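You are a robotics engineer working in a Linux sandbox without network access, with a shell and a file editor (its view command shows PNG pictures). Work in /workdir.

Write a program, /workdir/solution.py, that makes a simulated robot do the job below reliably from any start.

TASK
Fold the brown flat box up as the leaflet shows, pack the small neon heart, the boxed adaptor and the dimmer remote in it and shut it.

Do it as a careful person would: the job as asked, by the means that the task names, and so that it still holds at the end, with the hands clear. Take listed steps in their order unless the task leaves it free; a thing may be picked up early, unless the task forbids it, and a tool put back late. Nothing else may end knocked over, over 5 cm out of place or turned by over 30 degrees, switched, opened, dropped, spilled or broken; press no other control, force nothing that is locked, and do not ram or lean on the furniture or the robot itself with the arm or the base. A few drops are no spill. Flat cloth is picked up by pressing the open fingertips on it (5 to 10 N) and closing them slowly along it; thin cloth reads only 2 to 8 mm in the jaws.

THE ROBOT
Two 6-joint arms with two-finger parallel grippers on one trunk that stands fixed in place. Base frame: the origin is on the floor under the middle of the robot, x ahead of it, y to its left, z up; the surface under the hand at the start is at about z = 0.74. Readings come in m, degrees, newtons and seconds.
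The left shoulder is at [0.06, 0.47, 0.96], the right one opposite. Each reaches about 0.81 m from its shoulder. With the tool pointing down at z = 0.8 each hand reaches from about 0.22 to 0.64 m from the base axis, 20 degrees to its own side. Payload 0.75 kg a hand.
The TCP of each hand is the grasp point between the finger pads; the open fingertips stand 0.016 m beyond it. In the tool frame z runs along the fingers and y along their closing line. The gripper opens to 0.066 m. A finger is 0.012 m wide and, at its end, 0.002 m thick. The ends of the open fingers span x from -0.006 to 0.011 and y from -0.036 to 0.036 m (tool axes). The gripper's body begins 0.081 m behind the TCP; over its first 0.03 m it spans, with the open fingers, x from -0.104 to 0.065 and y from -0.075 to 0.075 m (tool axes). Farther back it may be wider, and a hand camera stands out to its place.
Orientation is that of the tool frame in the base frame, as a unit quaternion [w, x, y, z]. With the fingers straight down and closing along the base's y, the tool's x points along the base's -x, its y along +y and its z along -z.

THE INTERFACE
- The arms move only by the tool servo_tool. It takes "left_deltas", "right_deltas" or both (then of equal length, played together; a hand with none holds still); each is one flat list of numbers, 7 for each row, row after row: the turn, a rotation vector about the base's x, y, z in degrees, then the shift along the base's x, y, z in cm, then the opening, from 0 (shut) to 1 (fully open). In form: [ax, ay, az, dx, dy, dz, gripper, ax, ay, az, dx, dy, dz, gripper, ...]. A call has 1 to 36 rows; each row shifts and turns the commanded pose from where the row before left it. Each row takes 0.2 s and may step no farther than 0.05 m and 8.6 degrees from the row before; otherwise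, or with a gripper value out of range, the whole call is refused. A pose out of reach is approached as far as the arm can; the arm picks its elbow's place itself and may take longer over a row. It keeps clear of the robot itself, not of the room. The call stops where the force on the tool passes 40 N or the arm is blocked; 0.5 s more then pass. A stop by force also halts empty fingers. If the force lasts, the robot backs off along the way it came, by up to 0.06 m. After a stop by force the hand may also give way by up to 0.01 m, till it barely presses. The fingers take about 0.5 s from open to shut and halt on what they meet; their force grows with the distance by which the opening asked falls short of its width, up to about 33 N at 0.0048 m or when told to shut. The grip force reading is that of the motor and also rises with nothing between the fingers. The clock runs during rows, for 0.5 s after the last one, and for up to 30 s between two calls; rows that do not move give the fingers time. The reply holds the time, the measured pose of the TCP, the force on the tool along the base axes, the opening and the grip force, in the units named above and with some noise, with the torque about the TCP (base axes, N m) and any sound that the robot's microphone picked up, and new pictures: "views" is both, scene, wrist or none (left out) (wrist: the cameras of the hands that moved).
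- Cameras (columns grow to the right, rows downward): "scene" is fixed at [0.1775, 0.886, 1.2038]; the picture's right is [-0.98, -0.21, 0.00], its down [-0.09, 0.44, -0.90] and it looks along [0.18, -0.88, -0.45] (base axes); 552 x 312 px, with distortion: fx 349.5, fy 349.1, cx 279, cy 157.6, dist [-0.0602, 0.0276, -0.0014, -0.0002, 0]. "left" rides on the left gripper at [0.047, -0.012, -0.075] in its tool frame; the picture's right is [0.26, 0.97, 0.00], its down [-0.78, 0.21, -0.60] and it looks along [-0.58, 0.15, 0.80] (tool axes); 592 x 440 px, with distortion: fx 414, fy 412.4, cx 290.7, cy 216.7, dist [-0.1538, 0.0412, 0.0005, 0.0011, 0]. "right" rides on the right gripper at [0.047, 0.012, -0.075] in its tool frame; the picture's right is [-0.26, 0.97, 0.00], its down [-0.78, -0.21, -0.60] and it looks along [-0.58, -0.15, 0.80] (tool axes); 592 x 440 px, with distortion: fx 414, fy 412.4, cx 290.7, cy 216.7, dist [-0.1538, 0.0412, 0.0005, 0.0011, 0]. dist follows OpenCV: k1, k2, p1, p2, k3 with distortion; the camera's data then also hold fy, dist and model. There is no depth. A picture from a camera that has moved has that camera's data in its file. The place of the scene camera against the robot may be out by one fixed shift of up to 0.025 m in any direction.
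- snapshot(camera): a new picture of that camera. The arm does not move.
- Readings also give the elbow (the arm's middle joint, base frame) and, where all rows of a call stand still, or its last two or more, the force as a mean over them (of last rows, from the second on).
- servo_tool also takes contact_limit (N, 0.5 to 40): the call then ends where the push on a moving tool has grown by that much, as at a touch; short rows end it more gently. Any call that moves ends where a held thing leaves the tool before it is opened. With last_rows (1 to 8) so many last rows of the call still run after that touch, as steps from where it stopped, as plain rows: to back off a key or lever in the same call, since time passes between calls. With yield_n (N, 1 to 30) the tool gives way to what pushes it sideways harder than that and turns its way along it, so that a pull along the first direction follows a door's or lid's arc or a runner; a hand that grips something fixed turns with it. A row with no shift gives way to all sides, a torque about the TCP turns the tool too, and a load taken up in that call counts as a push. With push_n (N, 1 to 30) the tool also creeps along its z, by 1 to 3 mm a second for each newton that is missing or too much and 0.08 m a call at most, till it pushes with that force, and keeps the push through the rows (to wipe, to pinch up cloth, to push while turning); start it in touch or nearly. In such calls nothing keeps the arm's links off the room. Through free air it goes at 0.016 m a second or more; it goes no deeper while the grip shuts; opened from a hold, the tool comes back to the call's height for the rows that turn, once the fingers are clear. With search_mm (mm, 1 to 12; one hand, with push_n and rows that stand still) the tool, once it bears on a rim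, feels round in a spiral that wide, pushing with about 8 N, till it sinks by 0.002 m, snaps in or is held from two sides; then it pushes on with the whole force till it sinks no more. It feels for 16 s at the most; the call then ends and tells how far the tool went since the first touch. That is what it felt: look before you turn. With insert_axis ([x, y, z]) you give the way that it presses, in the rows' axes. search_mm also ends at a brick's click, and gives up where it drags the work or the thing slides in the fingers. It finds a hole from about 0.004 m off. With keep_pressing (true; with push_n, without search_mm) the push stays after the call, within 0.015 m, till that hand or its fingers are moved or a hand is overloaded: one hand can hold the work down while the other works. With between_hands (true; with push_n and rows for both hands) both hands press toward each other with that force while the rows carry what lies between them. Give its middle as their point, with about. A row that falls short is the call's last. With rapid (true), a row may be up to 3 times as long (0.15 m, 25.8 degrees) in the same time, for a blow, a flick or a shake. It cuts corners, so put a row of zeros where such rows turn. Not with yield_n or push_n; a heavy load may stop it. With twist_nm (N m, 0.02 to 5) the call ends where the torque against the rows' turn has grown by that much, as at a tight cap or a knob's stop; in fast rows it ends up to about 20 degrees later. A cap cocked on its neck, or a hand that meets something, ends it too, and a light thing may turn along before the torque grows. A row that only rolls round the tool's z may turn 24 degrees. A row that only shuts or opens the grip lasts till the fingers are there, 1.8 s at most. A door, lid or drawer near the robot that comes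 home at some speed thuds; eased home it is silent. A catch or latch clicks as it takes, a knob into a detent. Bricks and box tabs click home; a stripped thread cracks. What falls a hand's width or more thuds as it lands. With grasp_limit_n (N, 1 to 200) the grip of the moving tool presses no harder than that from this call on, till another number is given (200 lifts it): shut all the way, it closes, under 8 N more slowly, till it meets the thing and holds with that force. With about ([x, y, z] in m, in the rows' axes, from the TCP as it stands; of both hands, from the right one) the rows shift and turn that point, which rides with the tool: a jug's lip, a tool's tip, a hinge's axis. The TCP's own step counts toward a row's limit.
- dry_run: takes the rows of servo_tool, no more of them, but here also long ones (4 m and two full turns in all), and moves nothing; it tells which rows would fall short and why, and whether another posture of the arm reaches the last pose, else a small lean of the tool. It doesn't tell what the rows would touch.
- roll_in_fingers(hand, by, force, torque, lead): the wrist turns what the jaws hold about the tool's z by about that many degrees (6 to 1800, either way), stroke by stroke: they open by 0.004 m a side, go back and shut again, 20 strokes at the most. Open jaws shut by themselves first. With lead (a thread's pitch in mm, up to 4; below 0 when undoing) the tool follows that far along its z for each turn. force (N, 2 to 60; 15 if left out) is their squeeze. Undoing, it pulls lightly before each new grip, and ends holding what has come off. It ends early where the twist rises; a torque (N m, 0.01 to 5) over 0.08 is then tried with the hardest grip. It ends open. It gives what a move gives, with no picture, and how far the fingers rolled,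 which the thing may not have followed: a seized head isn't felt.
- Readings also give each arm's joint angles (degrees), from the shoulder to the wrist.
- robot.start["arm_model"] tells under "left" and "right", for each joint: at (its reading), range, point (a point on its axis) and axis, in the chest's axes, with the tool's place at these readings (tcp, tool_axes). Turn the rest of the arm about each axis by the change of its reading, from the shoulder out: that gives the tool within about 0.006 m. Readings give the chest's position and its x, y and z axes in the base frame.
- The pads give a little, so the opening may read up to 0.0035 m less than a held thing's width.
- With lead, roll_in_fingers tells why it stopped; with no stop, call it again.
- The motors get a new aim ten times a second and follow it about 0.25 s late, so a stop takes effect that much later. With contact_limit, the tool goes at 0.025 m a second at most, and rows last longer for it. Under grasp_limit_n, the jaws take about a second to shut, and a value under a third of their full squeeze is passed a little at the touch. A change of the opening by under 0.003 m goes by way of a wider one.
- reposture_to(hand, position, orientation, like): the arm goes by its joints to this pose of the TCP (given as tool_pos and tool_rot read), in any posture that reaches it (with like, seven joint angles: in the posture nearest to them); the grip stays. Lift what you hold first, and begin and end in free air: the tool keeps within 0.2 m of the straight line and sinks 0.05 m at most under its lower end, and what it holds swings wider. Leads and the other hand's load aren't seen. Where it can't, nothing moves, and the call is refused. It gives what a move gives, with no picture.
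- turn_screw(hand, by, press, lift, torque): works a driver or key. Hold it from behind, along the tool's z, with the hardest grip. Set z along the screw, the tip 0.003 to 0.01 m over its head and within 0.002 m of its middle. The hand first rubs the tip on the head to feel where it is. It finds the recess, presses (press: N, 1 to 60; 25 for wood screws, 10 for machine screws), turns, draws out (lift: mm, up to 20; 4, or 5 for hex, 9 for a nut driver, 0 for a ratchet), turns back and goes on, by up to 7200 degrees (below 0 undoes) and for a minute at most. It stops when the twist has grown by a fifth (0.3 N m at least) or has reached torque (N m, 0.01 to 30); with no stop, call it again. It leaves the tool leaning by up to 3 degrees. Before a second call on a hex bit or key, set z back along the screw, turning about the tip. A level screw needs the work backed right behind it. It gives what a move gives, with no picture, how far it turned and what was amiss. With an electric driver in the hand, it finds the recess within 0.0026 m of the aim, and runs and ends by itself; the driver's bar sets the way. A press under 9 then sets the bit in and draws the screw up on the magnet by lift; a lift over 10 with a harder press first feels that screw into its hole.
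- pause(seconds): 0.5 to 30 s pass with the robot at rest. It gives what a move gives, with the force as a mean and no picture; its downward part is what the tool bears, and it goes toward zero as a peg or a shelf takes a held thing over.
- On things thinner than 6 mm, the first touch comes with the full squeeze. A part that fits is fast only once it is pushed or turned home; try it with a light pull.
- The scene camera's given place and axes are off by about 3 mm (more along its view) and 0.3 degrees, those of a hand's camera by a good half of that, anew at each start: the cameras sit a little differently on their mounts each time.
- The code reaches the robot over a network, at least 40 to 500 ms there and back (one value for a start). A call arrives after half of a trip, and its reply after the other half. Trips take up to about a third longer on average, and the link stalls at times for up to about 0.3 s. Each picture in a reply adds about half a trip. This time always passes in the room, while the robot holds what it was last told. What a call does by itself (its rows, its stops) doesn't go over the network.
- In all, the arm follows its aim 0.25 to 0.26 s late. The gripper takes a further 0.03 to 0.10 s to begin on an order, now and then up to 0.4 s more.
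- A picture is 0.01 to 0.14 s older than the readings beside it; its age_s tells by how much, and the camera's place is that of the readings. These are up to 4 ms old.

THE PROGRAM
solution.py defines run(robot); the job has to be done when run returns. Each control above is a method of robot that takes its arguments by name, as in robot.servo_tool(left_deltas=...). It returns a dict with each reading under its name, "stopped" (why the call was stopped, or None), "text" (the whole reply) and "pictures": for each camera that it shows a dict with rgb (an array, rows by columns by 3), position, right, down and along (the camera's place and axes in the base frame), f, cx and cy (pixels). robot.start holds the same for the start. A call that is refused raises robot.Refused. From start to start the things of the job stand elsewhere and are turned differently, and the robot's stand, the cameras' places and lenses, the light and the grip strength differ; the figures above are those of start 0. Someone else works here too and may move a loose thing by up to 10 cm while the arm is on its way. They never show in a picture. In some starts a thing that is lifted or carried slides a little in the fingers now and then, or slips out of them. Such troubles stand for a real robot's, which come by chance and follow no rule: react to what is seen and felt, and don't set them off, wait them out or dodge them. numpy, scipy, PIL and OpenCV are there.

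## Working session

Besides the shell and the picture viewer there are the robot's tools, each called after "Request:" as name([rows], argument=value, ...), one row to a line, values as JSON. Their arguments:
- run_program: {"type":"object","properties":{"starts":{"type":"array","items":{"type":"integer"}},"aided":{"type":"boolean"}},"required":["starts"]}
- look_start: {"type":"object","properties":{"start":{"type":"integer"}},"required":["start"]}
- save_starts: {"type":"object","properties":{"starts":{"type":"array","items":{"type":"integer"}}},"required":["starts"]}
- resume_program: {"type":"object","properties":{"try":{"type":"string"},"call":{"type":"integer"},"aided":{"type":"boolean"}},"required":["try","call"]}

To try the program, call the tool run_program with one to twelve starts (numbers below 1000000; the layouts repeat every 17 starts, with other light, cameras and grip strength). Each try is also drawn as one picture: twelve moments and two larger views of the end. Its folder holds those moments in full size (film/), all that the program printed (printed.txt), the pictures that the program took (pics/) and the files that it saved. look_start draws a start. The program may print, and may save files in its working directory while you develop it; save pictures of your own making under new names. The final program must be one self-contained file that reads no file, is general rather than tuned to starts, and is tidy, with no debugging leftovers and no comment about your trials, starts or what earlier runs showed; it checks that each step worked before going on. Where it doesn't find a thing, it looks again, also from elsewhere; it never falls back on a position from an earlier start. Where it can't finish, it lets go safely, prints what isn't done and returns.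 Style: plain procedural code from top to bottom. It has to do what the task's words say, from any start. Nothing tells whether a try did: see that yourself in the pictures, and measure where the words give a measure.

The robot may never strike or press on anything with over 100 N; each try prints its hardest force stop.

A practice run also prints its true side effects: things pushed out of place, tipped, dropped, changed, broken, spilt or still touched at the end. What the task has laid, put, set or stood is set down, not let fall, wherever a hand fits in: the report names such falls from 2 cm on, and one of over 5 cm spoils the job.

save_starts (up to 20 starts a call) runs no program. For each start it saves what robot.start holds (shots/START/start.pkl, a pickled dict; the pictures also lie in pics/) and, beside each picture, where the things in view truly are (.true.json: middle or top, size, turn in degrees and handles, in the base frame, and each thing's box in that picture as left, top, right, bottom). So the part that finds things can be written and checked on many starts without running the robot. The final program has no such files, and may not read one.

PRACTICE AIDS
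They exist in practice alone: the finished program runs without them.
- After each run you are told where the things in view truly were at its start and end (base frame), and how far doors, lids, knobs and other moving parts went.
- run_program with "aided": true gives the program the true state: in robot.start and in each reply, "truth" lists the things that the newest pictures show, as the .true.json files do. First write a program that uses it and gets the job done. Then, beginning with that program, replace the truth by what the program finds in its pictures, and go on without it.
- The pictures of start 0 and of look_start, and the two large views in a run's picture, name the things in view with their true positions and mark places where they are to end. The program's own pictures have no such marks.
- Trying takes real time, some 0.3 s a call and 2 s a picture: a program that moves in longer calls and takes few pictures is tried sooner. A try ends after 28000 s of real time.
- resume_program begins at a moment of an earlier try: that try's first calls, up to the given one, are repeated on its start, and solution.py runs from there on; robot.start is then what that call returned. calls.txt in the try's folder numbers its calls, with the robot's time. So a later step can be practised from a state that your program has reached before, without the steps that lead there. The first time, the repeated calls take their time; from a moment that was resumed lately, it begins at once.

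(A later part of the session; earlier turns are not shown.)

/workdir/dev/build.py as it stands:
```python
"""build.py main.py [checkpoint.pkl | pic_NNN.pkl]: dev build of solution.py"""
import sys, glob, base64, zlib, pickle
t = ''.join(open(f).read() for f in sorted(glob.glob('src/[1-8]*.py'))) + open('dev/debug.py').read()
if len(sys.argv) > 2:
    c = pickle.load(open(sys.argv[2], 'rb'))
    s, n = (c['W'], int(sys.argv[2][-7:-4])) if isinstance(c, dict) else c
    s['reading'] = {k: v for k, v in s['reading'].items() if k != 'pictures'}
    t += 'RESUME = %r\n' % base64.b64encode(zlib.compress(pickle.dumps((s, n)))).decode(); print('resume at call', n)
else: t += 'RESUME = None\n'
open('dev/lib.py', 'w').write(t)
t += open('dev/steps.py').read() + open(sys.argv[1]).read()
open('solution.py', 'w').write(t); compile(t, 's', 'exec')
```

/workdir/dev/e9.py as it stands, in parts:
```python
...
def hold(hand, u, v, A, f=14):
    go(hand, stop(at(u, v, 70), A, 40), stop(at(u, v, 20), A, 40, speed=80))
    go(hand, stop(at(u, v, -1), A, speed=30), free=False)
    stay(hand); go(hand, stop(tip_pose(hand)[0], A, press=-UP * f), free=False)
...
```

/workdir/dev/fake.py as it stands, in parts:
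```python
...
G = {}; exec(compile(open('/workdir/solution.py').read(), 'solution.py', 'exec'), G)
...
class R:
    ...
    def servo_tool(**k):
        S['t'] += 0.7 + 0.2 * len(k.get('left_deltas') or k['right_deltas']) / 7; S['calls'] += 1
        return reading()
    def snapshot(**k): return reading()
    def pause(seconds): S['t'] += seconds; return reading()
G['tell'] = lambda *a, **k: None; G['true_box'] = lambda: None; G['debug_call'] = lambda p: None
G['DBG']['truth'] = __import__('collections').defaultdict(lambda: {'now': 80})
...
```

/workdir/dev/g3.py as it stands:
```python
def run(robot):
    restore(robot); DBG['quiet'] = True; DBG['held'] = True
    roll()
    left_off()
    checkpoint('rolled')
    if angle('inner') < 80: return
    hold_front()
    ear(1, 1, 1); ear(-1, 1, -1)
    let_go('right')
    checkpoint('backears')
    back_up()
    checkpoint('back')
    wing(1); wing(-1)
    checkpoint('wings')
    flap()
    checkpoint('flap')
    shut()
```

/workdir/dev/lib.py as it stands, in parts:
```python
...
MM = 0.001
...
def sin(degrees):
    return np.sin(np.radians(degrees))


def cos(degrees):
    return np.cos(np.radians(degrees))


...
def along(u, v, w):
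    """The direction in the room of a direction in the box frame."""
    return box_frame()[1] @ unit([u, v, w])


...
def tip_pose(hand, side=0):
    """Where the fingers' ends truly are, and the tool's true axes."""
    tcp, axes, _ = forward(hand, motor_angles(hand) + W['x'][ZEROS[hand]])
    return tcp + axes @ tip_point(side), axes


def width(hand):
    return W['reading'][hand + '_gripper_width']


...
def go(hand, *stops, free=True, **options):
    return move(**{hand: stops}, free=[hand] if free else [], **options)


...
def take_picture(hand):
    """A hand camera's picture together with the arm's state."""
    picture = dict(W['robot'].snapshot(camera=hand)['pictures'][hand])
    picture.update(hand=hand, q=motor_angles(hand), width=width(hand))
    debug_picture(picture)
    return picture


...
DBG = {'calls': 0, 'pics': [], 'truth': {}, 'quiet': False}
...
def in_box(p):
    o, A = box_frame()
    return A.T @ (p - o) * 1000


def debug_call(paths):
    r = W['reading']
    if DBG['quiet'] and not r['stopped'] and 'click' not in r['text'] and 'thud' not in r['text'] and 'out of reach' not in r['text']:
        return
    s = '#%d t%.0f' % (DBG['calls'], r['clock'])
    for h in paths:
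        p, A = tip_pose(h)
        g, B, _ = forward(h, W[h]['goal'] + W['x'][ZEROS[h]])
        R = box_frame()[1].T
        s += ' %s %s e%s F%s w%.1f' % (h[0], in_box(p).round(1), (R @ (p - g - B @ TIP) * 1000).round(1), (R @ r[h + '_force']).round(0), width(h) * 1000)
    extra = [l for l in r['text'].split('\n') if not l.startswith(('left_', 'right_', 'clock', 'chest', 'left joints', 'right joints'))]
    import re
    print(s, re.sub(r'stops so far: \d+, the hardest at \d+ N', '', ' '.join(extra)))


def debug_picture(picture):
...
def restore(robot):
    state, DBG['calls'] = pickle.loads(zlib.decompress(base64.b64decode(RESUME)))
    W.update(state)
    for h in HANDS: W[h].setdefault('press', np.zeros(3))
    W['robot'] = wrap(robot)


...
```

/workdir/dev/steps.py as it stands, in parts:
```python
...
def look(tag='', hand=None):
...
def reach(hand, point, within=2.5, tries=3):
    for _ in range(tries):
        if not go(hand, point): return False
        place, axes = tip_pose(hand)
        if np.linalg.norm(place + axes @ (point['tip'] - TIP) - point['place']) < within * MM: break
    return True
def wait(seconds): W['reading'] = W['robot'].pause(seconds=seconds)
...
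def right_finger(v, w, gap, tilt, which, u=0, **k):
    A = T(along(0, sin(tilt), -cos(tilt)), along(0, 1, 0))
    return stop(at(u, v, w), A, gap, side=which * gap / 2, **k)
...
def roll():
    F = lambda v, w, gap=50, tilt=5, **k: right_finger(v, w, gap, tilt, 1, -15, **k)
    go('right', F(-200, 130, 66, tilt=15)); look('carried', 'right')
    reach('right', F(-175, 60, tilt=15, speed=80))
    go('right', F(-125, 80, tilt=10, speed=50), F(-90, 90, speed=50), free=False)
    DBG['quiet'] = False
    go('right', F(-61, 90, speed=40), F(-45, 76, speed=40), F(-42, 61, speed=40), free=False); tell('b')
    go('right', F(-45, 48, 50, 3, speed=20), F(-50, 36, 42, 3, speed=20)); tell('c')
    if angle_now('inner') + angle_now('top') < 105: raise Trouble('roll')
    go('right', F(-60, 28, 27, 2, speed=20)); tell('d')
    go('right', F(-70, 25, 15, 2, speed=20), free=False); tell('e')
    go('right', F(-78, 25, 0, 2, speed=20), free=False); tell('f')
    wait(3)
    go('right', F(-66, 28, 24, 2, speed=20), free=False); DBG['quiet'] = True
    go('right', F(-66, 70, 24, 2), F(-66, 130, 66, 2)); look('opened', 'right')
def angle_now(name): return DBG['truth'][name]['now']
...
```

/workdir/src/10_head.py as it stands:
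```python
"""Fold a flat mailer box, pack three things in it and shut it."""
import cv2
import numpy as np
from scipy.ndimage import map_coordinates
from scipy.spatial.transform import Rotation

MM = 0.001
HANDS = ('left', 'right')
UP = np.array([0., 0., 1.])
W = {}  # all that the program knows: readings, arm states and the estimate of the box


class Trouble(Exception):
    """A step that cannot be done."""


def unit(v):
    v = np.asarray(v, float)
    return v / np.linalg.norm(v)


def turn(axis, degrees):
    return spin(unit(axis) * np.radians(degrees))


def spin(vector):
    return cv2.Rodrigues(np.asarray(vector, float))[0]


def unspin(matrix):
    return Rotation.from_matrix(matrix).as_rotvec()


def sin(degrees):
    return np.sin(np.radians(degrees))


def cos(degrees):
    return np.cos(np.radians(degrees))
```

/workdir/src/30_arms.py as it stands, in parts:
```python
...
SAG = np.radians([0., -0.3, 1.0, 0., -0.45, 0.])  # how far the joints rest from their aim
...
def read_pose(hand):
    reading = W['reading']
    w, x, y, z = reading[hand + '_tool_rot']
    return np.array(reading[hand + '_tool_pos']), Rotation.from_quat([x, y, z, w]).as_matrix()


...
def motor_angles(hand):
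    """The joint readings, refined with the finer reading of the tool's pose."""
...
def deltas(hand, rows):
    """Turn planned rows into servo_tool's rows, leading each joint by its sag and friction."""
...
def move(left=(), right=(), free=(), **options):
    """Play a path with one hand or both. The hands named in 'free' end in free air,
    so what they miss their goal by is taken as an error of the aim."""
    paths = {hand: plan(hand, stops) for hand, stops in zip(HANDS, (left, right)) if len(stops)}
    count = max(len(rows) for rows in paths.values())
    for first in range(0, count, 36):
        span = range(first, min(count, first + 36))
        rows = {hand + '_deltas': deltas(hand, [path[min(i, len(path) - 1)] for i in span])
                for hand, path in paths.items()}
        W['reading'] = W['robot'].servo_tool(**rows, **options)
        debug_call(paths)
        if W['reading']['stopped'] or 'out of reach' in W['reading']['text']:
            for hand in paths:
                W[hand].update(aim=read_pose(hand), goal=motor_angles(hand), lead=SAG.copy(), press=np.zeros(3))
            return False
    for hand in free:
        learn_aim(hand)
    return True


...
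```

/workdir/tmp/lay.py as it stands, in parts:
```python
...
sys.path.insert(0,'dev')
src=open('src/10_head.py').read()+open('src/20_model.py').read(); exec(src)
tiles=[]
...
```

Request:
resume_program(try="035_start4", call=221, aided=true)

```text
start 4: the program ran to its end; ended at 395 s after 20 calls; force stops 0; side effects: none; picture: runs/036_start4/film.png
truly, at the start (base frame, m): brown flat box middle [0.391, 0.135, 0.741], turned -10.0 degrees; small neon heart middle [0.578, -0.184, 0.749], turned 95.0 degrees; brown flat box inside top [0.391, 0.137, 0.743], turned -10.0 degrees; boxed adaptor middle [0.445, -0.15, 0.752], turned -106.0 degrees; dimmer remote middle [0.322, -0.143, 0.748], turned -102.0 degrees; slotted deck middle [0.475, -0.35, 0.773], turned -90.0 degrees; brown flat box left side middle [0.27, 0.156, 0.741], turned to 0.0 degrees (shut 90.0, open 0.0); pink light bar middle [0.34, -0.355, 0.749], turned -90.0 degrees; deck rest middle [0.475, -0.35, 0.75], turned -90.0 degrees; brown flat box left front ear middle [0.252, 0.05, 0.741], turned to -0.0 degrees (shut 90.0, open 0.0); brown flat box front wall middle [0.373, 0.028, 0.741], turned to -0.0 degrees (shut 90.0, open 0.0); green light bar middle [0.295, -0.355, 0.749], turned -90.0 degrees; brown flat box wall top middle [0.368, -0.001, 0.741], turned to -0.0 degrees (shut 90.0, open 0.0); brown flat box left back ear middle [0.288, 0.262, 0.741], turned to 0.0 degrees (shut 90.0, open 0.0); brown flat box back wall middle [0.409, 0.242, 0.741], turned to -0.0 degrees (shut 90.0, open 0.0); blue light bar middle [0.25, -0.355, 0.749], turned -90.0 degrees
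truly, at the end (base frame, m): brown flat box middle [0.379, 0.111, 0.742], turned 0.0 degrees; small neon heart middle [0.578, -0.184, 0.749], turned 95.0 degrees; brown flat box inside top [0.379, 0.113, 0.743], turned 0.0 degrees; boxed adaptor middle [0.445, -0.15, 0.752], turned -106.0 degrees; dimmer remote middle [0.322, -0.143, 0.748], turned -102.0 degrees; brown flat box inner wall middle [0.378, 0.018, 0.802], turned to 70.7 degrees (shut 90.0, open 0.0); brown flat box wall top middle [0.378, -0.005, 0.786], turned to 29.4 degrees (shut 90.0, open 0.0); brown flat box left side middle [0.279, 0.112, 0.768], turned to 84.0 degrees (shut 90.0, open 0.0); brown flat box front wall middle [0.378, 0.013, 0.762], turned to 51.1 degrees (shut 90.0, open 0.0); brown flat box left front ear middle [0.308, 0.029, 0.771], turned to 82.5 degrees (shut 90.0, open 0.0); brown flat box left back ear middle [0.279, 0.219, 0.768], turned to -0.8 degrees (shut 90.0, open 0.0); brown flat box right front ear middle [0.447, 0.029, 0.77], turned to 84.1 degrees (shut 90.0, open 0.0); brown flat box right side middle [0.477, 0.11, 0.768], turned to 86.0 degrees (shut 90.0, open 0.0); brown flat box back wall middle [0.379, 0.219, 0.742], turned to -0.0 degrees (shut 90.0, open 0.0); brown flat box left lid wing middle [0.267, 0.326, 0.742], turned to 1.0 degrees (shut 90.0, open 0.0); brown flat box right back ear middle [0.482, 0.218, 0.768], turned to -9.1 degrees (shut 90.0, open 0.0)
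truly, parts that move: brown flat box left side turns from 90 (shut) to 0 (open) degrees: 0 at the start, 0 to 142 on the way, 84 at the end; brown flat box left front ear turns from 90 (shut) to 0 (open) degrees: -0 at the start, -12.3 to 135.2 on the way, 82.5 at the end; brown flat box front wall turns from 90 (shut) to 0 (open) degrees: -0 at the start, -1.7 to 91.2 on the way, 51.1 at the end; brown flat box wall top turns from 90 (shut) to 0 (open) degrees: -0 at the start, -0.2 to 57.3 on the way, 29.4 at the end; brown flat box left back ear turns from 90 (shut) to 0 (open) degrees: 0 at the start, -12.5 to 0.4 on the way, -0.8 at the end; brown flat box back wall turns from 90 (shut) to 0 (open) degrees: -0 at the start, -1.4 to 1 on the way, -0 at the end; brown flat box right side turns from 90 (shut) to 0 (open) degrees: 85.4 at the start, 77.3 to 90.2 on the way, 86 at the end; brown flat box right back ear turns from 90 (shut) to 0 (open) degrees: -9 at the start, -9.1 to -9 on the way, -9.1 at the end
T223 carried (0.375, 0.111, 0.741, -1.0, 0) front=45 fre+=76 fre-=87 side+=79 side-=90
#227 t378 r [ -9.6 -73.8  62.3] e[ 5.4 -6.9  3.5] F[ -5. -10.   8.] w49.2 
T228 b (0.378, 0.115, 0.741, 2.0, 0) front=91 fre+=96 fre-=109 inner=53 side+=79 side-=90 top=29
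#229 t380 r [ -8.9 -69.5  50.9] e[ 6.1  1.5 16. ] F[ 1. -2. 14.] w41.6 
T230 c (0.378, 0.115, 0.741, 2.0, 0) front=91 fre+=93 fre-=90 inner=84 side+=81 side-=90 top=24
#231 t383 r [-16.4 -68.7  27.5] e[-1.4  4.8 -0.1] F[-1. -0.  0.] w32.7  stopped in row 7 (right hand): the held thing left the tool; the commanded pose is now the measured one
T232 d (0.375, 0.109, 0.742, -1.0, 0) be+=-9 front=89 fre+=90 inner=111 side+=84 side-=90 top=30
#233 t385 r [-14.4 -72.4  31.4] e[0.6 5.1 6.7] F[3. 9. 0.] w20.8 
T234 e (0.377, 0.11, 0.746, 0.0, 2) be+=-9 front=90 fre+=90 inner=116 side+=86 side-=92 top=39
#235 t386 r [-12.4 -76.9  31.4] e[2.6 1.1 6.4] F[ 4.  6. -0.] w9.2 
T236 f (0.379, 0.112, 0.746, 0.0, 2) be+=-9 front=91 fre+=90 inner=124 side+=87 side-=92 top=52
#238 t391 r [-11.9 -74.4  40.4] e[ 3.2  3.6 12.8] F[-1. -0.  0.] w24.8 
T240 opened (0.379, 0.111, 0.743, 0.0, 1) be+=-9 front=51 inner=71 side+=86 side-=90 top=30
CHECKPOINT rolled 241
```

```bash
cd /workdir; ls runs/036_start4/pics | grep png; python3 - <<'E'
from PIL import Image
import glob
fs=sorted(glob.glob('runs/036_start4/pics/*scene.png'))[-7:-1]
ims=[Image.open(f).crop((200,110,340,200)).resize((560,360),Image.BICUBIC) for f in fs]
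W=Image.new('RGB',(560*3,720))
for k,i in enumerate(ims): W.paste(i,((k%3)*560,(k//3)*360))
W.save('tmp/a.png'); print(fs)
E
```

```text
266_right.png
271_scene.png
273_scene.png
275_scene.png
277_scene.png
279_scene.png
283_right.png
['runs/036_start4/pics/271_scene.png', 'runs/036_start4/pics/273_scene.png', 'runs/036_start4/pics/275_scene.png', 'runs/036_start4/pics/277_scene.png']
```

View /workdir/tmp/a.png

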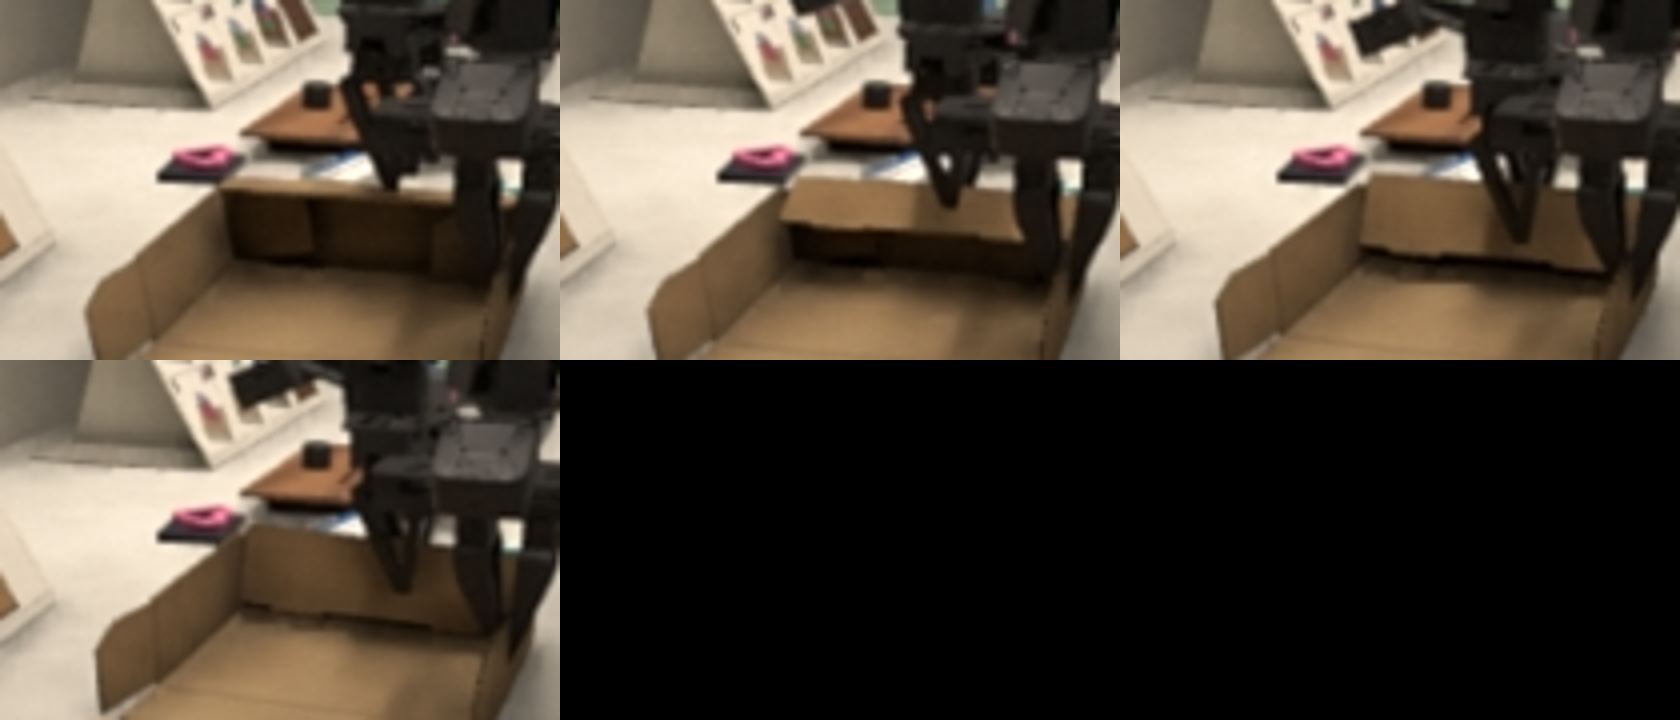

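```bash
cd /workdir; grep -h "top=" runs/029_start4/printed.txt runs/030_start4/printed.txt | cut -c1-150; python3 - <<'E'
import json
t=json.load(open('shots/4/pics/000_left.true.json')) if __import__('os').path.exists('shots/4/pics/000_left.true.json') else None
import glob
for f in glob.glob('shots/4/pics/*.true.json')[:3]:
    t=json.load(open(f)); t=t['things'] if isinstance(t,dict) else t
    for a in t:
        if 'ear' in a['name'] and 'box' in a['name'] or 'top' in a['name'] or 'inner' in a['name']: print({k:v for k,v in a.items() if k not in('box',)})
    break
E
cat > dev/h2.py <<'E'
def t2(tag):
    W['robot'].snapshot(camera='scene'); t = DBG['truth_now']; r = W['reading']
    print(tag, in_box(tip_pose('right', width('right') / MM / 2)[0]).round(1), np.round(r['right_force']), 'w%.0f' % (width('right') * 1000), *['%s=%.1f' % (k, t[k]['now']) for k in ('front', 'top', 'inner', 'side+', 'front ear+', 'side-', 'front ear-') if k in t], t['brown flat box']['centre'], r['text'].count('click'))
def run(robot):
    restore(robot); DBG['quiet'] = True
    F = lambda v, w, gap=50, tilt=5, **k: right_finger(v, w, gap, tilt, 1, -15, **k)
    go('right', F(-200, 130, 66, tilt=15)); look('carried', 'right')
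    reach('right', F(-175, 60, tilt=15, speed=80))
    go('right', F(-125, 80, tilt=10, speed=50), F(-90, 90, speed=50), free=False); t2('a')
    for v, w in ((-75, 90), (-61, 90), (-52, 84), (-45, 76), (-42, 68), (-42, 61)):
        go('right', F(v, w, speed=30), free=False); t2('p')
    take_picture('right'); wait(3); t2('wait')
    go('right', F(-45, 76, speed=30), free=False); t2('back')
    go('right', F(-42, 61, speed=30), free=False); t2('again')
    go('right', F(-42, 48, speed=30), free=False); t2('low'); take_picture('right'); wait(3); t2('wait')
E
python3 dev/build.py dev/h2.py runs/035_start4/ck_front.pkl
```

```text
T281 lowered (0.347, 0.223, 0.741, 1.0, 0) front=8 fre+=78 fre-=79 inner=3 side+=75 side-=90 top=4
T283 1 (0.347, 0.223, 0.741, 1.0, 0) front=17 fre+=78 fre-=80 inner=10 side+=75 side-=89 top=11
T285 2 (0.347, 0.224, 0.741, 1.0, 0) front=40 fre+=78 fre-=86 side+=75 side-=90 top=3
T307 a (0.363, 0.113, 0.741, 0.0, 0) front=87 fre+=88 fre-=89 inner=4 side+=71 side-=90 top=4
T312 b (0.365, 0.114, 0.741, 2.0, 0) front=91 fre+=116 fre-=92 inner=13 side+=80 side-=90 top=67
T316 c (0.364, 0.112, 0.741, 1.0, 0) front=90 fre+=118 fre-=90 inner=10 side+=87 side-=90 top=80
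T320 d (0.364, 0.113, 0.742, 1.0, 0) front=90 fre+=107 fre-=90 side+=90 side-=90 top=92
T322 e (0.364, 0.113, 0.741, 1.0, 0) front=90 fre+=99 fre-=91 side+=88 side-=90 top=84
T324 f (0.364, 0.113, 0.741, 1.0, 0) front=85 fre+=90 fre-=89 inner=14 side+=90 side-=90 top=93
T327 opened (0.362, 0.105, 0.742, -2.0, 0) front=85 fre+=89 fre-=89 inner=13 side+=90 side-=90 top=94
{'name': 'brown flat box left front ear', 'centre': [0.252, 0.05, 0.741], 'handles': [[0.258, 0.026, 0.741]], 'moves': 'turns', 'axis': [-0.99, 0.17, 0.0], 'pivot': [0.256, 0.079, 0.741], 'now': -0.0, 'shut_open': [90.0, 0.0]}
{'name': 'brown flat box wall top', 'centre': [0.368, -0.001, 0.741], 'moves': 'turns', 'axis': [-0.99, 0.17, 0.0], 'pivot': [0.368, 0.002, 0.741], 'now': -0.0, 'shut_open': [90.0, 0.0]}
{'name': 'brown flat box left back ear', 'centre': [0.288, 0.262, 0.741], 'handles': [[0.302, 0.282, 0.741]], 'moves': 'turns', 'axis': [0.99, -0.17, 0.0], 'pivot': [0.282, 0.233, 0.741], 'now': 0.0, 'shut_open': [90.0, 0.0]}
resume at call 221
```

Request:
resume_program(try="035_start4", call=221, aided=true)

```text
start 4: the program ran to its end; ended at 398 s after 31 calls; force stops 0; side effects: order box inner is still touched; order box left side is still touched; picture: runs/037_start4/film.png
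truly, at the start (base frame, m): brown flat box middle [0.391, 0.135, 0.741], turned -10.0 degrees; small neon heart middle [0.578, -0.184, 0.749], turned 95.0 degrees; brown flat box inside top [0.391, 0.137, 0.743], turned -10.0 degrees; boxed adaptor middle [0.445, -0.15, 0.752], turned -106.0 degrees; dimmer remote middle [0.322, -0.143, 0.748], turned -102.0 degrees; slotted deck middle [0.475, -0.35, 0.773], turned -90.0 degrees; brown flat box left side middle [0.27, 0.156, 0.741], turned to 0.0 degrees (shut 90.0, open 0.0); pink light bar middle [0.34, -0.355, 0.749], turned -90.0 degrees; deck rest middle [0.475, -0.35, 0.75], turned -90.0 degrees; brown flat box left front ear middle [0.252, 0.05, 0.741], turned to -0.0 degrees (shut 90.0, open 0.0); brown flat box front wall middle [0.373, 0.028, 0.741], turned to -0.0 degrees (shut 90.0, open 0.0); green light bar middle [0.295, -0.355, 0.749], turned -90.0 degrees; brown flat box wall top middle [0.368, -0.001, 0.741], turned to -0.0 degrees (shut 90.0, open 0.0); brown flat box left back ear middle [0.288, 0.262, 0.741], turned to 0.0 degrees (shut 90.0, open 0.0); brown flat box back wall middle [0.409, 0.242, 0.741], turned to -0.0 degrees (shut 90.0, open 0.0); blue light bar middle [0.25, -0.355, 0.749], turned -90.0 degrees
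truly, at the end (base frame, m): brown flat box middle [0.378, 0.115, 0.741], turned 2.0 degrees; small neon heart middle [0.578, -0.184, 0.749], turned 95.0 degrees; brown flat box inside top [0.378, 0.116, 0.743], turned 2.0 degrees; boxed adaptor middle [0.445, -0.15, 0.752], turned -106.0 degrees; brown flat box wall top middle [0.38, 0.037, 0.794], turned to 97.5 degrees (shut 90.0, open 0.0); brown flat box left side middle [0.282, 0.112, 0.768], turned to 90.0 degrees (shut 90.0, open 0.0); brown flat box inner wall middle [0.379, 0.065, 0.784], turned to 12.7 degrees (shut 90.0, open 0.0); brown flat box front wall middle [0.38, 0.033, 0.768], turned to 90.5 degrees (shut 90.0, open 0.0); brown flat box left front ear middle [0.313, 0.035, 0.768], turned to 90.0 degrees (shut 90.0, open 0.0); brown flat box left back ear middle [0.278, 0.219, 0.768], turned to -0.8 degrees (shut 90.0, open 0.0); brown flat box right front ear middle [0.447, 0.038, 0.768], turned to 90.0 degrees (shut 90.0, open 0.0); brown flat box back wall middle [0.375, 0.223, 0.741], turned to 0.1 degrees (shut 90.0, open 0.0); brown flat box right side middle [0.474, 0.117, 0.768], turned to 90.4 degrees (shut 90.0, open 0.0); brown flat box left lid wing middle [0.26, 0.326, 0.742], turned to 0.2 degrees (shut 90.0, open 0.0); brown flat box lid middle [0.372, 0.326, 0.742], turned to -0.0 degrees (shut 90.0, open 0.0); brown flat box right back ear middle [0.476, 0.224, 0.768], turned to -9.1 degrees (shut 90.0, open 0.0)
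truly, parts that move: brown flat box left side turns from 90 (shut) to 0 (open) degrees: 0 at the start, 0 to 90 on the way, 90 at the end; brown flat box left front ear turns from 90 (shut) to 0 (open) degrees: -0 at the start, -0 to 109.9 on the way, 90 at the end; brown flat box front wall turns from 90 (shut) to 0 (open) degrees: -0 at the start, -0 to 91.2 on the way, 90.5 at the end; brown flat box wall top turns from 90 (shut) to 0 (open) degrees: -0 at the start, -0 to 97.5 on the way, 97.5 at the end; brown flat box left back ear turns from 90 (shut) to 0 (open) degrees: 0 at the start, -0.8 to 0 on the way, -0.8 at the end; brown flat box back wall turns from 90 (shut) to 0 (open) degrees: -0 at the start, -0 to 0.1 on the way, 0.1 at the end; brown flat box inner wall turns from 90 (shut) to 0 (open) degrees: 1 at the start, 1 to 15.9 on the way, 12.7 at the end; brown flat box right front ear turns from 90 (shut) to 0 (open) degrees: 76.4 at the start, 76.4 to 101.8 on the way, 90 at the end
T223 carried (0.375, 0.111, 0.741, -1.0, 0) front=45 fre+=76 fre-=87 side+=79 side-=90
a [-14.5 -97.8  81.6] [-2. -7. -0.] w50 front=84.8 top=4.0 inner=3.3 side+=77.3 front ear+=88.2 side-=89.9 front ear-=89.3 [0.376, 0.112, 0.741] 0
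p [-14.8 -84.   81.4] [-3. -6.  1.] w50 front=90.5 top=5.6 inner=4.9 side+=77.3 front ear+=90.9 side-=89.9 front ear-=90.0 [0.376, 0.112, 0.741] 0
p [-12.8 -73.8  79.6] [ -5. -11.   1.] w49 front=90.6 top=11.2 inner=8.6 side+=77.3 front ear+=91.9 side-=89.9 front ear-=90.2 [0.377, 0.114, 0.741] 0
p [-11.9 -65.3  76.3] [ -5. -12.   3.] w49 front=90.8 top=25.2 inner=11.7 side+=77.3 front ear+=94.5 side-=89.7 front ear-=96.2 [0.378, 0.114, 0.741] 0
p [-11.3 -58.8  71.7] [ -5. -12.   5.] w49 front=91.2 top=38.9 inner=13.6 side+=78.5 front ear+=97.8 side-=89.6 front ear-=107.3 [0.378, 0.115, 0.741] 0
p [ -9.9 -52.8  65.3] [-3. -8.  6.] w49 front=91.2 top=53.2 inner=15.8 side+=81.4 front ear+=100.5 side-=89.7 front ear-=109.9 [0.379, 0.116, 0.741] 0
p [ -9.7 -50.5  59.3] [ 1. -2.  8.] w50 front=91.0 top=66.8 inner=15.7 side+=84.7 front ear+=101.8 side-=89.8 front ear-=103.8 [0.379, 0.116, 0.741] 0
wait [-10.1 -50.7  58.1] [ 2. -1.  6.] w50 front=90.7 top=69.9 inner=14.8 side+=85.3 front ear+=101.7 side-=89.9 front ear-=95.1 [0.379, 0.116, 0.741] 0
back [-11.8 -55.3  67.1] [ 3.  4. -0.] w50 front=90.4 top=55.6 inner=8.5 side+=85.4 front ear+=93.8 side-=90.0 front ear-=90.0 [0.378, 0.115, 0.741] 0
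again [-11.3 -50.5  56.9] [-5. -9.  6.] w50 front=90.5 top=76.0 inner=11.4 side+=87.4 front ear+=95.5 side-=90.0 front ear-=90.1 [0.378, 0.115, 0.741] 0
low [-11.2 -47.7  46.2] [ 1. -1.  6.] w50 front=90.5 top=95.4 inner=12.6 side+=90.2 front ear+=93.9 side-=90.0 front ear-=90.1 [0.378, 0.115, 0.741] 0
wait [-11.5 -48.2  44.6] [ 0. -2.  5.] w50 front=90.5 top=97.5 inner=12.7 side+=90.4 front ear+=90.0 side-=90.0 front ear-=90.0 [0.378, 0.115, 0.741] 0
```

```bash
cd /workdir
python3 - <<'E'
s=open('src/30_arms.py').read()
a=s.index("    for first in range(0, count, 36):"); b=s.index("    for hand in free:")
s=s[:a]+'''    first = 0
    while first < count:
        span = range(first, min(count, first + 36))
        rows = {hand + '_deltas': deltas(hand, [path[min(i, len(path) - 1)] for i in span])
                for hand, path in paths.items()}
        reading = W['reading'] = W['robot'].servo_tool(**rows, **options)
        debug_call(paths)
        first = span.stop
        if reading['stopped'] or 'out of reach' in reading['text']:
            for hand in paths:
                W[hand].update(aim=read_pose(hand), goal=motor_angles(hand), lead=SAG.copy(), press=np.zeros(3))
            row = re.search(r'stopped in row (\\d+).*held thing left', reading['text'])
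            if not row:
                return False
            first = span.start + max(1, int(row[1]) - 1)
'''+s[b:]
open('src/30_arms.py','w').write(s)
s=open('src/10_head.py').read().replace("import cv2\n","import re\n\nimport cv2\n"); open('src/10_head.py','w').write(s)
s=open('dev/steps.py').read()
a=s.index("    go('right', F(-200, 130, 66, tilt=15))"); b=s.index("    wait(3)\n    go('right', F(-66, 28")
s=s[:a]+'''    go('right', F(-200, 130, 66, tilt=35)); look('carried', 'right')
    reach('right', F(-165, 62, tilt=35, speed=80))
    go('right', F(-120, 70, tilt=35, speed=50), F(-80, 77, tilt=35, speed=50), free=False); t2('a')
    go('right', F(-55, 76, tilt=30, speed=30), F(-47, 64, tilt=20, speed=30), free=False); t2('a')
    go('right', F(-44, 48, tilt=8, speed=30), free=False); t2('b')
    DBG['quiet'] = False
    go('right', F(-48, 33, 44, 3, speed=20), free=False); t2('c')
    go('right', F(-60, 24, 27, 2, speed=20), free=False); t2('d')
    go('right', F(-70, 22, 15, 2, speed=20), free=False); t2('e')
    go('right', F(-78, 22, 0, 2, speed=20), free=False); t2('f')
'''+s[b:]
h=open('dev/h2.py').read()
s+=h[:h.index('def run')]
open('dev/steps.py','w').write(s)
s=open('dev/fake.py').read().replace("G['tell'] = ","G['t2'] = G['tell'] = "); open('dev/fake.py','w').write(s)
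E
python3 dev/build.py dev/g3.py runs/035_start4/ck_front.pkl; python3 dev/fake.py | tail -3
```

```text
resume at call 221
CHECKPOINT wings 280
CHECKPOINT flap 287
fake {'t': 200.9, 'calls': 69}
```

Request:
resume_program(try="035_start4", call=221, aided=true)

```text
start 4: the program ran to its end; ended at 399 s after 23 calls; force stops 0; side effects: none; picture: runs/038_start4/film.png
truly, at the start (base frame, m): brown flat box middle [0.391, 0.135, 0.741], turned -10.0 degrees; small neon heart middle [0.578, -0.184, 0.749], turned 95.0 degrees; brown flat box inside top [0.391, 0.137, 0.743], turned -10.0 degrees; boxed adaptor middle [0.445, -0.15, 0.752], turned -106.0 degrees; dimmer remote middle [0.322, -0.143, 0.748], turned -102.0 degrees; slotted deck middle [0.475, -0.35, 0.773], turned -90.0 degrees; brown flat box left side middle [0.27, 0.156, 0.741], turned to 0.0 degrees (shut 90.0, open 0.0); pink light bar middle [0.34, -0.355, 0.749], turned -90.0 degrees; deck rest middle [0.475, -0.35, 0.75], turned -90.0 degrees; brown flat box left front ear middle [0.252, 0.05, 0.741], turned to -0.0 degrees (shut 90.0, open 0.0); brown flat box front wall middle [0.373, 0.028, 0.741], turned to -0.0 degrees (shut 90.0, open 0.0); green light bar middle [0.295, -0.355, 0.749], turned -90.0 degrees; brown flat box wall top middle [0.368, -0.001, 0.741], turned to -0.0 degrees (shut 90.0, open 0.0); brown flat box left back ear middle [0.288, 0.262, 0.741], turned to 0.0 degrees (shut 90.0, open 0.0); brown flat box back wall middle [0.409, 0.242, 0.741], turned to -0.0 degrees (shut 90.0, open 0.0); blue light bar middle [0.25, -0.355, 0.749], turned -90.0 degrees
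truly, at the end (base frame, m): brown flat box middle [0.377, 0.111, 0.741], turned 0.0 degrees; small neon heart middle [0.578, -0.184, 0.749], turned 95.0 degrees; brown flat box inside top [0.377, 0.113, 0.743], turned 0.0 degrees; boxed adaptor middle [0.445, -0.15, 0.752], turned -106.0 degrees; dimmer remote middle [0.322, -0.143, 0.748], turned -102.0 degrees; brown flat box inner wall middle [0.378, 0.008, 0.814], turned to 1.5 degrees (shut 90.0, open 0.0); brown flat box wall top middle [0.378, -0.002, 0.786], turned to 58.2 degrees (shut 90.0, open 0.0); brown flat box front wall middle [0.378, 0.013, 0.762], turned to 51.2 degrees (shut 90.0, open 0.0); brown flat box left front ear middle [0.307, 0.029, 0.771], turned to 82.6 degrees (shut 90.0, open 0.0); brown flat box left side middle [0.278, 0.111, 0.768], turned to 84.0 degrees (shut 90.0, open 0.0); brown flat box right front ear middle [0.447, 0.03, 0.77], turned to 84.1 degrees (shut 90.0, open 0.0); brown flat box left back ear middle [0.277, 0.218, 0.768], turned to -0.8 degrees (shut 90.0, open 0.0); brown flat box right side middle [0.475, 0.112, 0.768], turned to 86.0 degrees (shut 90.0, open 0.0); brown flat box back wall middle [0.377, 0.22, 0.742], turned to 0.0 degrees (shut 90.0, open 0.0); brown flat box left lid wing middle [0.264, 0.326, 0.742], turned to 0.2 degrees (shut 90.0, open 0.0); brown flat box right back ear middle [0.48, 0.219, 0.768], turned to -9.1 degrees (shut 90.0, open 0.0)
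truly, parts that move: brown flat box left side turns from 90 (shut) to 0 (open) degrees: 0 at the start, 0 to 91.2 on the way, 84 at the end; brown flat box left front ear turns from 90 (shut) to 0 (open) degrees: -0 at the start, -0 to 112.9 on the way, 82.6 at the end; brown flat box front wall turns from 90 (shut) to 0 (open) degrees: -0 at the start, -0 to 91.4 on the way, 51.2 at the end; brown flat box wall top turns from 90 (shut) to 0 (open) degrees: -0 at the start, -0 to 99.4 on the way, 58.2 at the end; brown flat box left back ear turns from 90 (shut) to 0 (open) degrees: 0 at the start, -0.8 to 0 on the way, -0.8 at the end; brown flat box back wall turns from 90 (shut) to 0 (open) degrees: -0 at the start, -0 to 0.1 on the way, 0 at the end; brown flat box inner wall turns from 90 (shut) to 0 (open) degrees: 1 at the start, 1 to 14 on the way, 1.5 at the end; brown flat box right front ear turns from 90 (shut) to 0 (open) degrees: 76.4 at the start, 76.4 to 103.2 on the way, 84.1 at the end
T223 carried (0.375, 0.111, 0.741, -1.0, 0) front=45 fre+=76 fre-=87 side+=79 side-=90
a [-13.9 -86.   70.5] [-2. -5.  1.] w50 front=88.6 top=3.0 inner=2.5 side+=77.4 front ear+=89.2 side-=90.0 front ear-=89.5 [0.375, 0.11, 0.741] 0
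a [  0.2 -61.8  63.6] [ -4. -14.   9.] w49 front=91.3 top=43.8 inner=9.3 side+=79.3 front ear+=98.8 side-=89.6 front ear-=112.5 [0.38, 0.12, 0.741] 0
b [  0.9 -57.3  57.9] [ -6. -16.  17.] w48 front=91.3 top=68.2 inner=10.0 side+=84.6 front ear+=102.4 side-=89.6 front ear-=112.9 [0.38, 0.121, 0.741] 0
#232 t381 r [  1.4 -78.3  55.1] e[16.4 -8.3 23.2] F[ -5. -16.  24.] w45.5 
c [  1.8 -55.6  56.5] [ -5. -16.  24.] w46 front=91.1 top=74.0 inner=11.3 side+=86.0 front ear+=103.2 side-=89.8 front ear-=107.6 [0.381, 0.122, 0.741] 0
#234 t383 r [  1.4 -69.6  49.8] e[16.4  3.9 26.2] F[ 5.  3. 18.] w27.4 
d [  1.7 -55.9  51. ] [ 5.  3. 18.] w27 front=90.4 top=96.4 inner=9.7 side+=90.1 front ear+=90.8 side-=91.0 front ear-=95.3 [0.381, 0.122, 0.741] 0
#236 t384 r [ -2.5 -69.5  49.7] e[12.5  8.  27.9] F[ 4.  8. 13.] w16.2 
e [ -2.4 -61.4  50.4] [ 4.  8. 13.] w16 front=90.1 top=97.6 inner=11.0 side+=90.1 front ear+=89.7 side-=91.2 front ear-=94.5 [0.379, 0.117, 0.741] 0
#238 t390 r [ -3.3 -70.7  49.7] e[11.7  7.3 27.7] F[ 3.  6. 14.] w13.2 
f [ -3.3 -64.1  50.3] [ 3.  6. 14.] w13 front=90.5 top=99.2 inner=13.9 side+=90.3 front ear+=90.0 side-=90.8 front ear-=90.1 [0.379, 0.116, 0.741] 0
#241 t395 r [ -5.7 -75.3  49.4] e[ 9.3  2.7 21.9] F[-1. -3.  8.] w24.1 
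T243 opened (0.377, 0.111, 0.741, 0.0, 0) front=51 fre+=84 fre-=87 side+=86 side-=90 top=58
CHECKPOINT rolled 244
```

```bash
cd /workdir
python3 - <<'E'
s=open('dev/steps.py').read()
a=s.index("    go('right', F(-44, 48, tilt=8, speed=30)"); b=s.index("    wait(3)\n    go('right', F(-66, 28")
s=s[:a]+'''    wait(1); go('right', F(-85, 78, tilt=30, speed=60), F(-150, 70, tilt=25, speed=80)); t2('back')
    P = lambda f, a: f * along(0, cos(a), -sin(a))
    go('right', F(-140, 82, tilt=25, speed=50), F(-100, 92, tilt=25, speed=50, press=P(2, 0)), F(-66, 93, tilt=20, speed=50, press=P(3, 25)), F(-46, 76, tilt=10, speed=40, press=P(3, 60)), F(-39, 55, tilt=4, speed=40, press=P(4, 90)), free=False); t2('b')
    DBG['quiet'] = False
    go('right', F(-43, 38, 48, 3, speed=20, press=P(6, 120)), free=False); t2('c')
    go('right', F(-56, 24, 32, 2, speed=20, press=P(5, 130)), free=False); t2('d')
    go('right', F(-67, 20, 18, 2, speed=20, press=P(4, 90)), free=False); t2('e')
    go('right', F(-78, 20, 0, 2, speed=20, press=P(4, 90)), free=False); t2('f')
'''+s[b:]
s=s.replace("    wait(3)\n    go('right', F(-66, 28, 24, 2","    wait(1)\n    go('right', F(-66, 24, 24, 2")
open('dev/steps.py','w').write(s)
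E
python3 dev/build.py dev/g3.py runs/035_start4/ck_front.pkl; python3 dev/fake.py | tail -3
```

```text
resume at call 221
CHECKPOINT wings 282
CHECKPOINT flap 289
fake {'t': 205.59999999999997, 'calls': 70}
```

Request:
resume_program(try="035_start4", call=221, aided=true)

```text
start 4: the program ran to its end; ended at 400 s after 26 calls; force stops 0; side effects: none; picture: runs/039_start4/film.png
truly, at the start (base frame, m): brown flat box middle [0.391, 0.135, 0.741], turned -10.0 degrees; small neon heart middle [0.578, -0.184, 0.749], turned 95.0 degrees; brown flat box inside top [0.391, 0.137, 0.743], turned -10.0 degrees; boxed adaptor middle [0.445, -0.15, 0.752], turned -106.0 degrees; dimmer remote middle [0.322, -0.143, 0.748], turned -102.0 degrees; slotted deck middle [0.475, -0.35, 0.773], turned -90.0 degrees; brown flat box left side middle [0.27, 0.156, 0.741], turned to 0.0 degrees (shut 90.0, open 0.0); pink light bar middle [0.34, -0.355, 0.749], turned -90.0 degrees; deck rest middle [0.475, -0.35, 0.75], turned -90.0 degrees; brown flat box left front ear middle [0.252, 0.05, 0.741], turned to -0.0 degrees (shut 90.0, open 0.0); brown flat box front wall middle [0.373, 0.028, 0.741], turned to -0.0 degrees (shut 90.0, open 0.0); green light bar middle [0.295, -0.355, 0.749], turned -90.0 degrees; brown flat box wall top middle [0.368, -0.001, 0.741], turned to -0.0 degrees (shut 90.0, open 0.0); brown flat box left back ear middle [0.288, 0.262, 0.741], turned to 0.0 degrees (shut 90.0, open 0.0); brown flat box back wall middle [0.409, 0.242, 0.741], turned to -0.0 degrees (shut 90.0, open 0.0); blue light bar middle [0.25, -0.355, 0.749], turned -90.0 degrees
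truly, at the end (base frame, m): brown flat box middle [0.373, 0.105, 0.741], turned -2.0 degrees; small neon heart middle [0.578, -0.184, 0.749], turned 95.0 degrees; brown flat box inside top [0.373, 0.106, 0.743], turned -2.0 degrees; boxed adaptor middle [0.445, -0.15, 0.752], turned -106.0 degrees; dimmer remote middle [0.322, -0.143, 0.748], turned -102.0 degrees; brown flat box inner wall middle [0.37, 0.01, 0.804], turned to 67.1 degrees (shut 90.0, open 0.0); brown flat box wall top middle [0.37, -0.011, 0.786], turned to 27.9 degrees (shut 90.0, open 0.0); brown flat box front wall middle [0.37, 0.006, 0.762], turned to 51.3 degrees (shut 90.0, open 0.0); brown flat box left side middle [0.274, 0.108, 0.768], turned to 84.0 degrees (shut 90.0, open 0.0); brown flat box left front ear middle [0.3, 0.025, 0.771], turned to 82.5 degrees (shut 90.0, open 0.0); brown flat box right front ear middle [0.44, 0.021, 0.77], turned to 84.2 degrees (shut 90.0, open 0.0); brown flat box left back ear middle [0.277, 0.215, 0.768], turned to -0.8 degrees (shut 90.0, open 0.0); brown flat box right side middle [0.471, 0.102, 0.768], turned to 86.1 degrees (shut 90.0, open 0.0); brown flat box back wall middle [0.376, 0.213, 0.742], turned to 0.0 degrees (shut 90.0, open 0.0); brown flat box left lid wing middle [0.267, 0.323, 0.742], turned to 1.3 degrees (shut 90.0, open 0.0); brown flat box right back ear middle [0.479, 0.209, 0.768], turned to -9.1 degrees (shut 90.0, open 0.0)
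truly, parts that move: brown flat box left side turns from 90 (shut) to 0 (open) degrees: 0 at the start, 0 to 90 on the way, 84 at the end; brown flat box left front ear turns from 90 (shut) to 0 (open) degrees: -0 at the start, -0 to 112.5 on the way, 82.5 at the end; brown flat box front wall turns from 90 (shut) to 0 (open) degrees: -0 at the start, -0 to 91.3 on the way, 51.3 at the end; brown flat box wall top turns from 90 (shut) to 0 (open) degrees: -0 at the start, -0 to 58 on the way, 27.9 at the end; brown flat box left back ear turns from 90 (shut) to 0 (open) degrees: 0 at the start, -0.8 to 0 on the way, -0.8 at the end; brown flat box back wall turns from 90 (shut) to 0 (open) degrees: -0 at the start, -0 to 0.1 on the way, 0 at the end; brown flat box inner wall turns from 90 (shut) to 0 (open) degrees: 1 at the start, 1 to 121.3 on the way, 67.1 at the end; brown flat box right front ear turns from 90 (shut) to 0 (open) degrees: 76.4 at the start, 76.4 to 99.5 on the way, 84.2 at the end
T223 carried (0.375, 0.111, 0.741, -1.0, 0) front=45 fre+=76 fre-=87 side+=79 side-=90
a [-13.9 -86.   70.5] [-2. -5.  1.] w50 front=88.6 top=3.0 inner=2.5 side+=77.4 front ear+=89.2 side-=90.0 front ear-=89.5 [0.375, 0.11, 0.741] 0
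a [  0.2 -61.8  63.6] [ -4. -14.   9.] w49 front=91.3 top=43.8 inner=9.3 side+=79.3 front ear+=98.8 side-=89.6 front ear-=112.5 [0.38, 0.12, 0.741] 0
back [ -14.6 -152.1   68.6] [ 3.  3. -2.] w50 front=50.3 top=22.3 inner=1.5 side+=80.3 front ear+=79.4 side-=89.9 front ear-=87.1 [0.376, 0.112, 0.741] 0
b [-16.  -43.3  54.5] [-4. -8. 12.] w50 front=91.1 top=28.0 inner=71.8 side+=80.3 front ear+=94.3 side-=89.7 front ear-=105.9 [0.376, 0.112, 0.741] 0
#235 t388 r [-15.2 -68.3  39.8] e[-0.2 -1.3  3.1] F[ 1.  1. 18.] w48.5 
c [-15.  -44.1  41.2] [ 1.  1. 18.] w48 front=90.5 top=26.8 inner=93.4 side+=82.2 front ear+=92.1 side-=89.8 front ear-=90.1 [0.376, 0.112, 0.741] 0
#237 t390 r [-16.  -68.7  30.4] e[-1.   3.3  7. ] F[-2.  2. 19.] w33.7 
d [-15.9 -51.9  31.4] [-2.  2. 19.] w34 front=88.8 top=33.3 inner=104.1 side+=83.9 front ear+=89.4 side-=89.7 [0.376, 0.109, 0.741] 0
#239 t391 r [-16.4 -72.4  26.6] e[-1.4  3.6  6.9] F[3. 7. 9.] w25.1 
e [-16.4 -59.8  27.3] [3. 7. 9.] w25 front=89.2 top=39.7 inner=111.8 side+=85.4 front ear+=89.5 side-=89.7 [0.376, 0.109, 0.741] 0
#241 t392 r [-16.4 -77.3  25.5] e[-1.4  0.7  5.5] F[3. 5. 9.] w14.9 
f [-16.4 -69.9  25.9] [3. 5. 9.] w15 top=50.6 inner=120.2 side+=86.9 front ear+=89.8 side-=89.7 [0.376, 0.109, 0.741] 0
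#244 t396 r [-18.7 -79.9  24. ] e[-3.7 -1.9  0.4] F[-1.  2. -0.] w24.4 
T246 opened (0.373, 0.105, 0.742, -2.0, 0) be+=-9 inner=67 side+=86 side-=90 top=28
CHECKPOINT rolled 247
```

```bash
cd /workdir
python3 - <<'E'
s=open('dev/steps.py').read()
a=s.index("    go('right', F(-200, 130, 66, tilt=35))"); b=s.index("    DBG['quiet'] = False\n    go('right', F(-43, 38")
s=s[:a]+'''    N = lambda v, w, tilt=45, **k: right_finger(v, w, 66, tilt, -1, -30, **k)
    P = lambda f, a: f * along(0, cos(a), -sin(a))
    go('right', N(-230, 110)); look('carried', 'right')
    reach('right', N(-175, 50, speed=80))
    go('right', N(-138, 58, speed=50), N(-109, 77, speed=50), N(-83, 81, speed=50, press=P(4, 0)), N(-63, 76, speed=30, press=P(9, 35)), N(-54, 62, speed=30, press=P(9, 70)), N(-53, 46, speed=30, press=P(9, 100)), free=False); t2('a')
    wait(4); t2('a')
    go('right', N(-60, 72, speed=60), N(-90, 88, speed=80), N(-160, 88, speed=100), F(-150, 86, tilt=15)); t2('back')
    go('right', F(-112, 84, tilt=15, speed=50), F(-58, 80, tilt=10, speed=50, press=P(2, 40)), F(-44, 68, tilt=6, speed=40, press=P(3, 70)), F(-39, 52, tilt=4, speed=40, press=P(4, 90)), free=False); t2('b')
'''+s[b:]
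open('dev/steps.py','w').write(s)
E
python3 dev/build.py dev/g3.py runs/035_start4/ck_front.pkl; python3 dev/fake.py | tail -3
```

```text
resume at call 221
CHECKPOINT wings 281
CHECKPOINT flap 288
fake {'t': 209.1, 'calls': 69}
```

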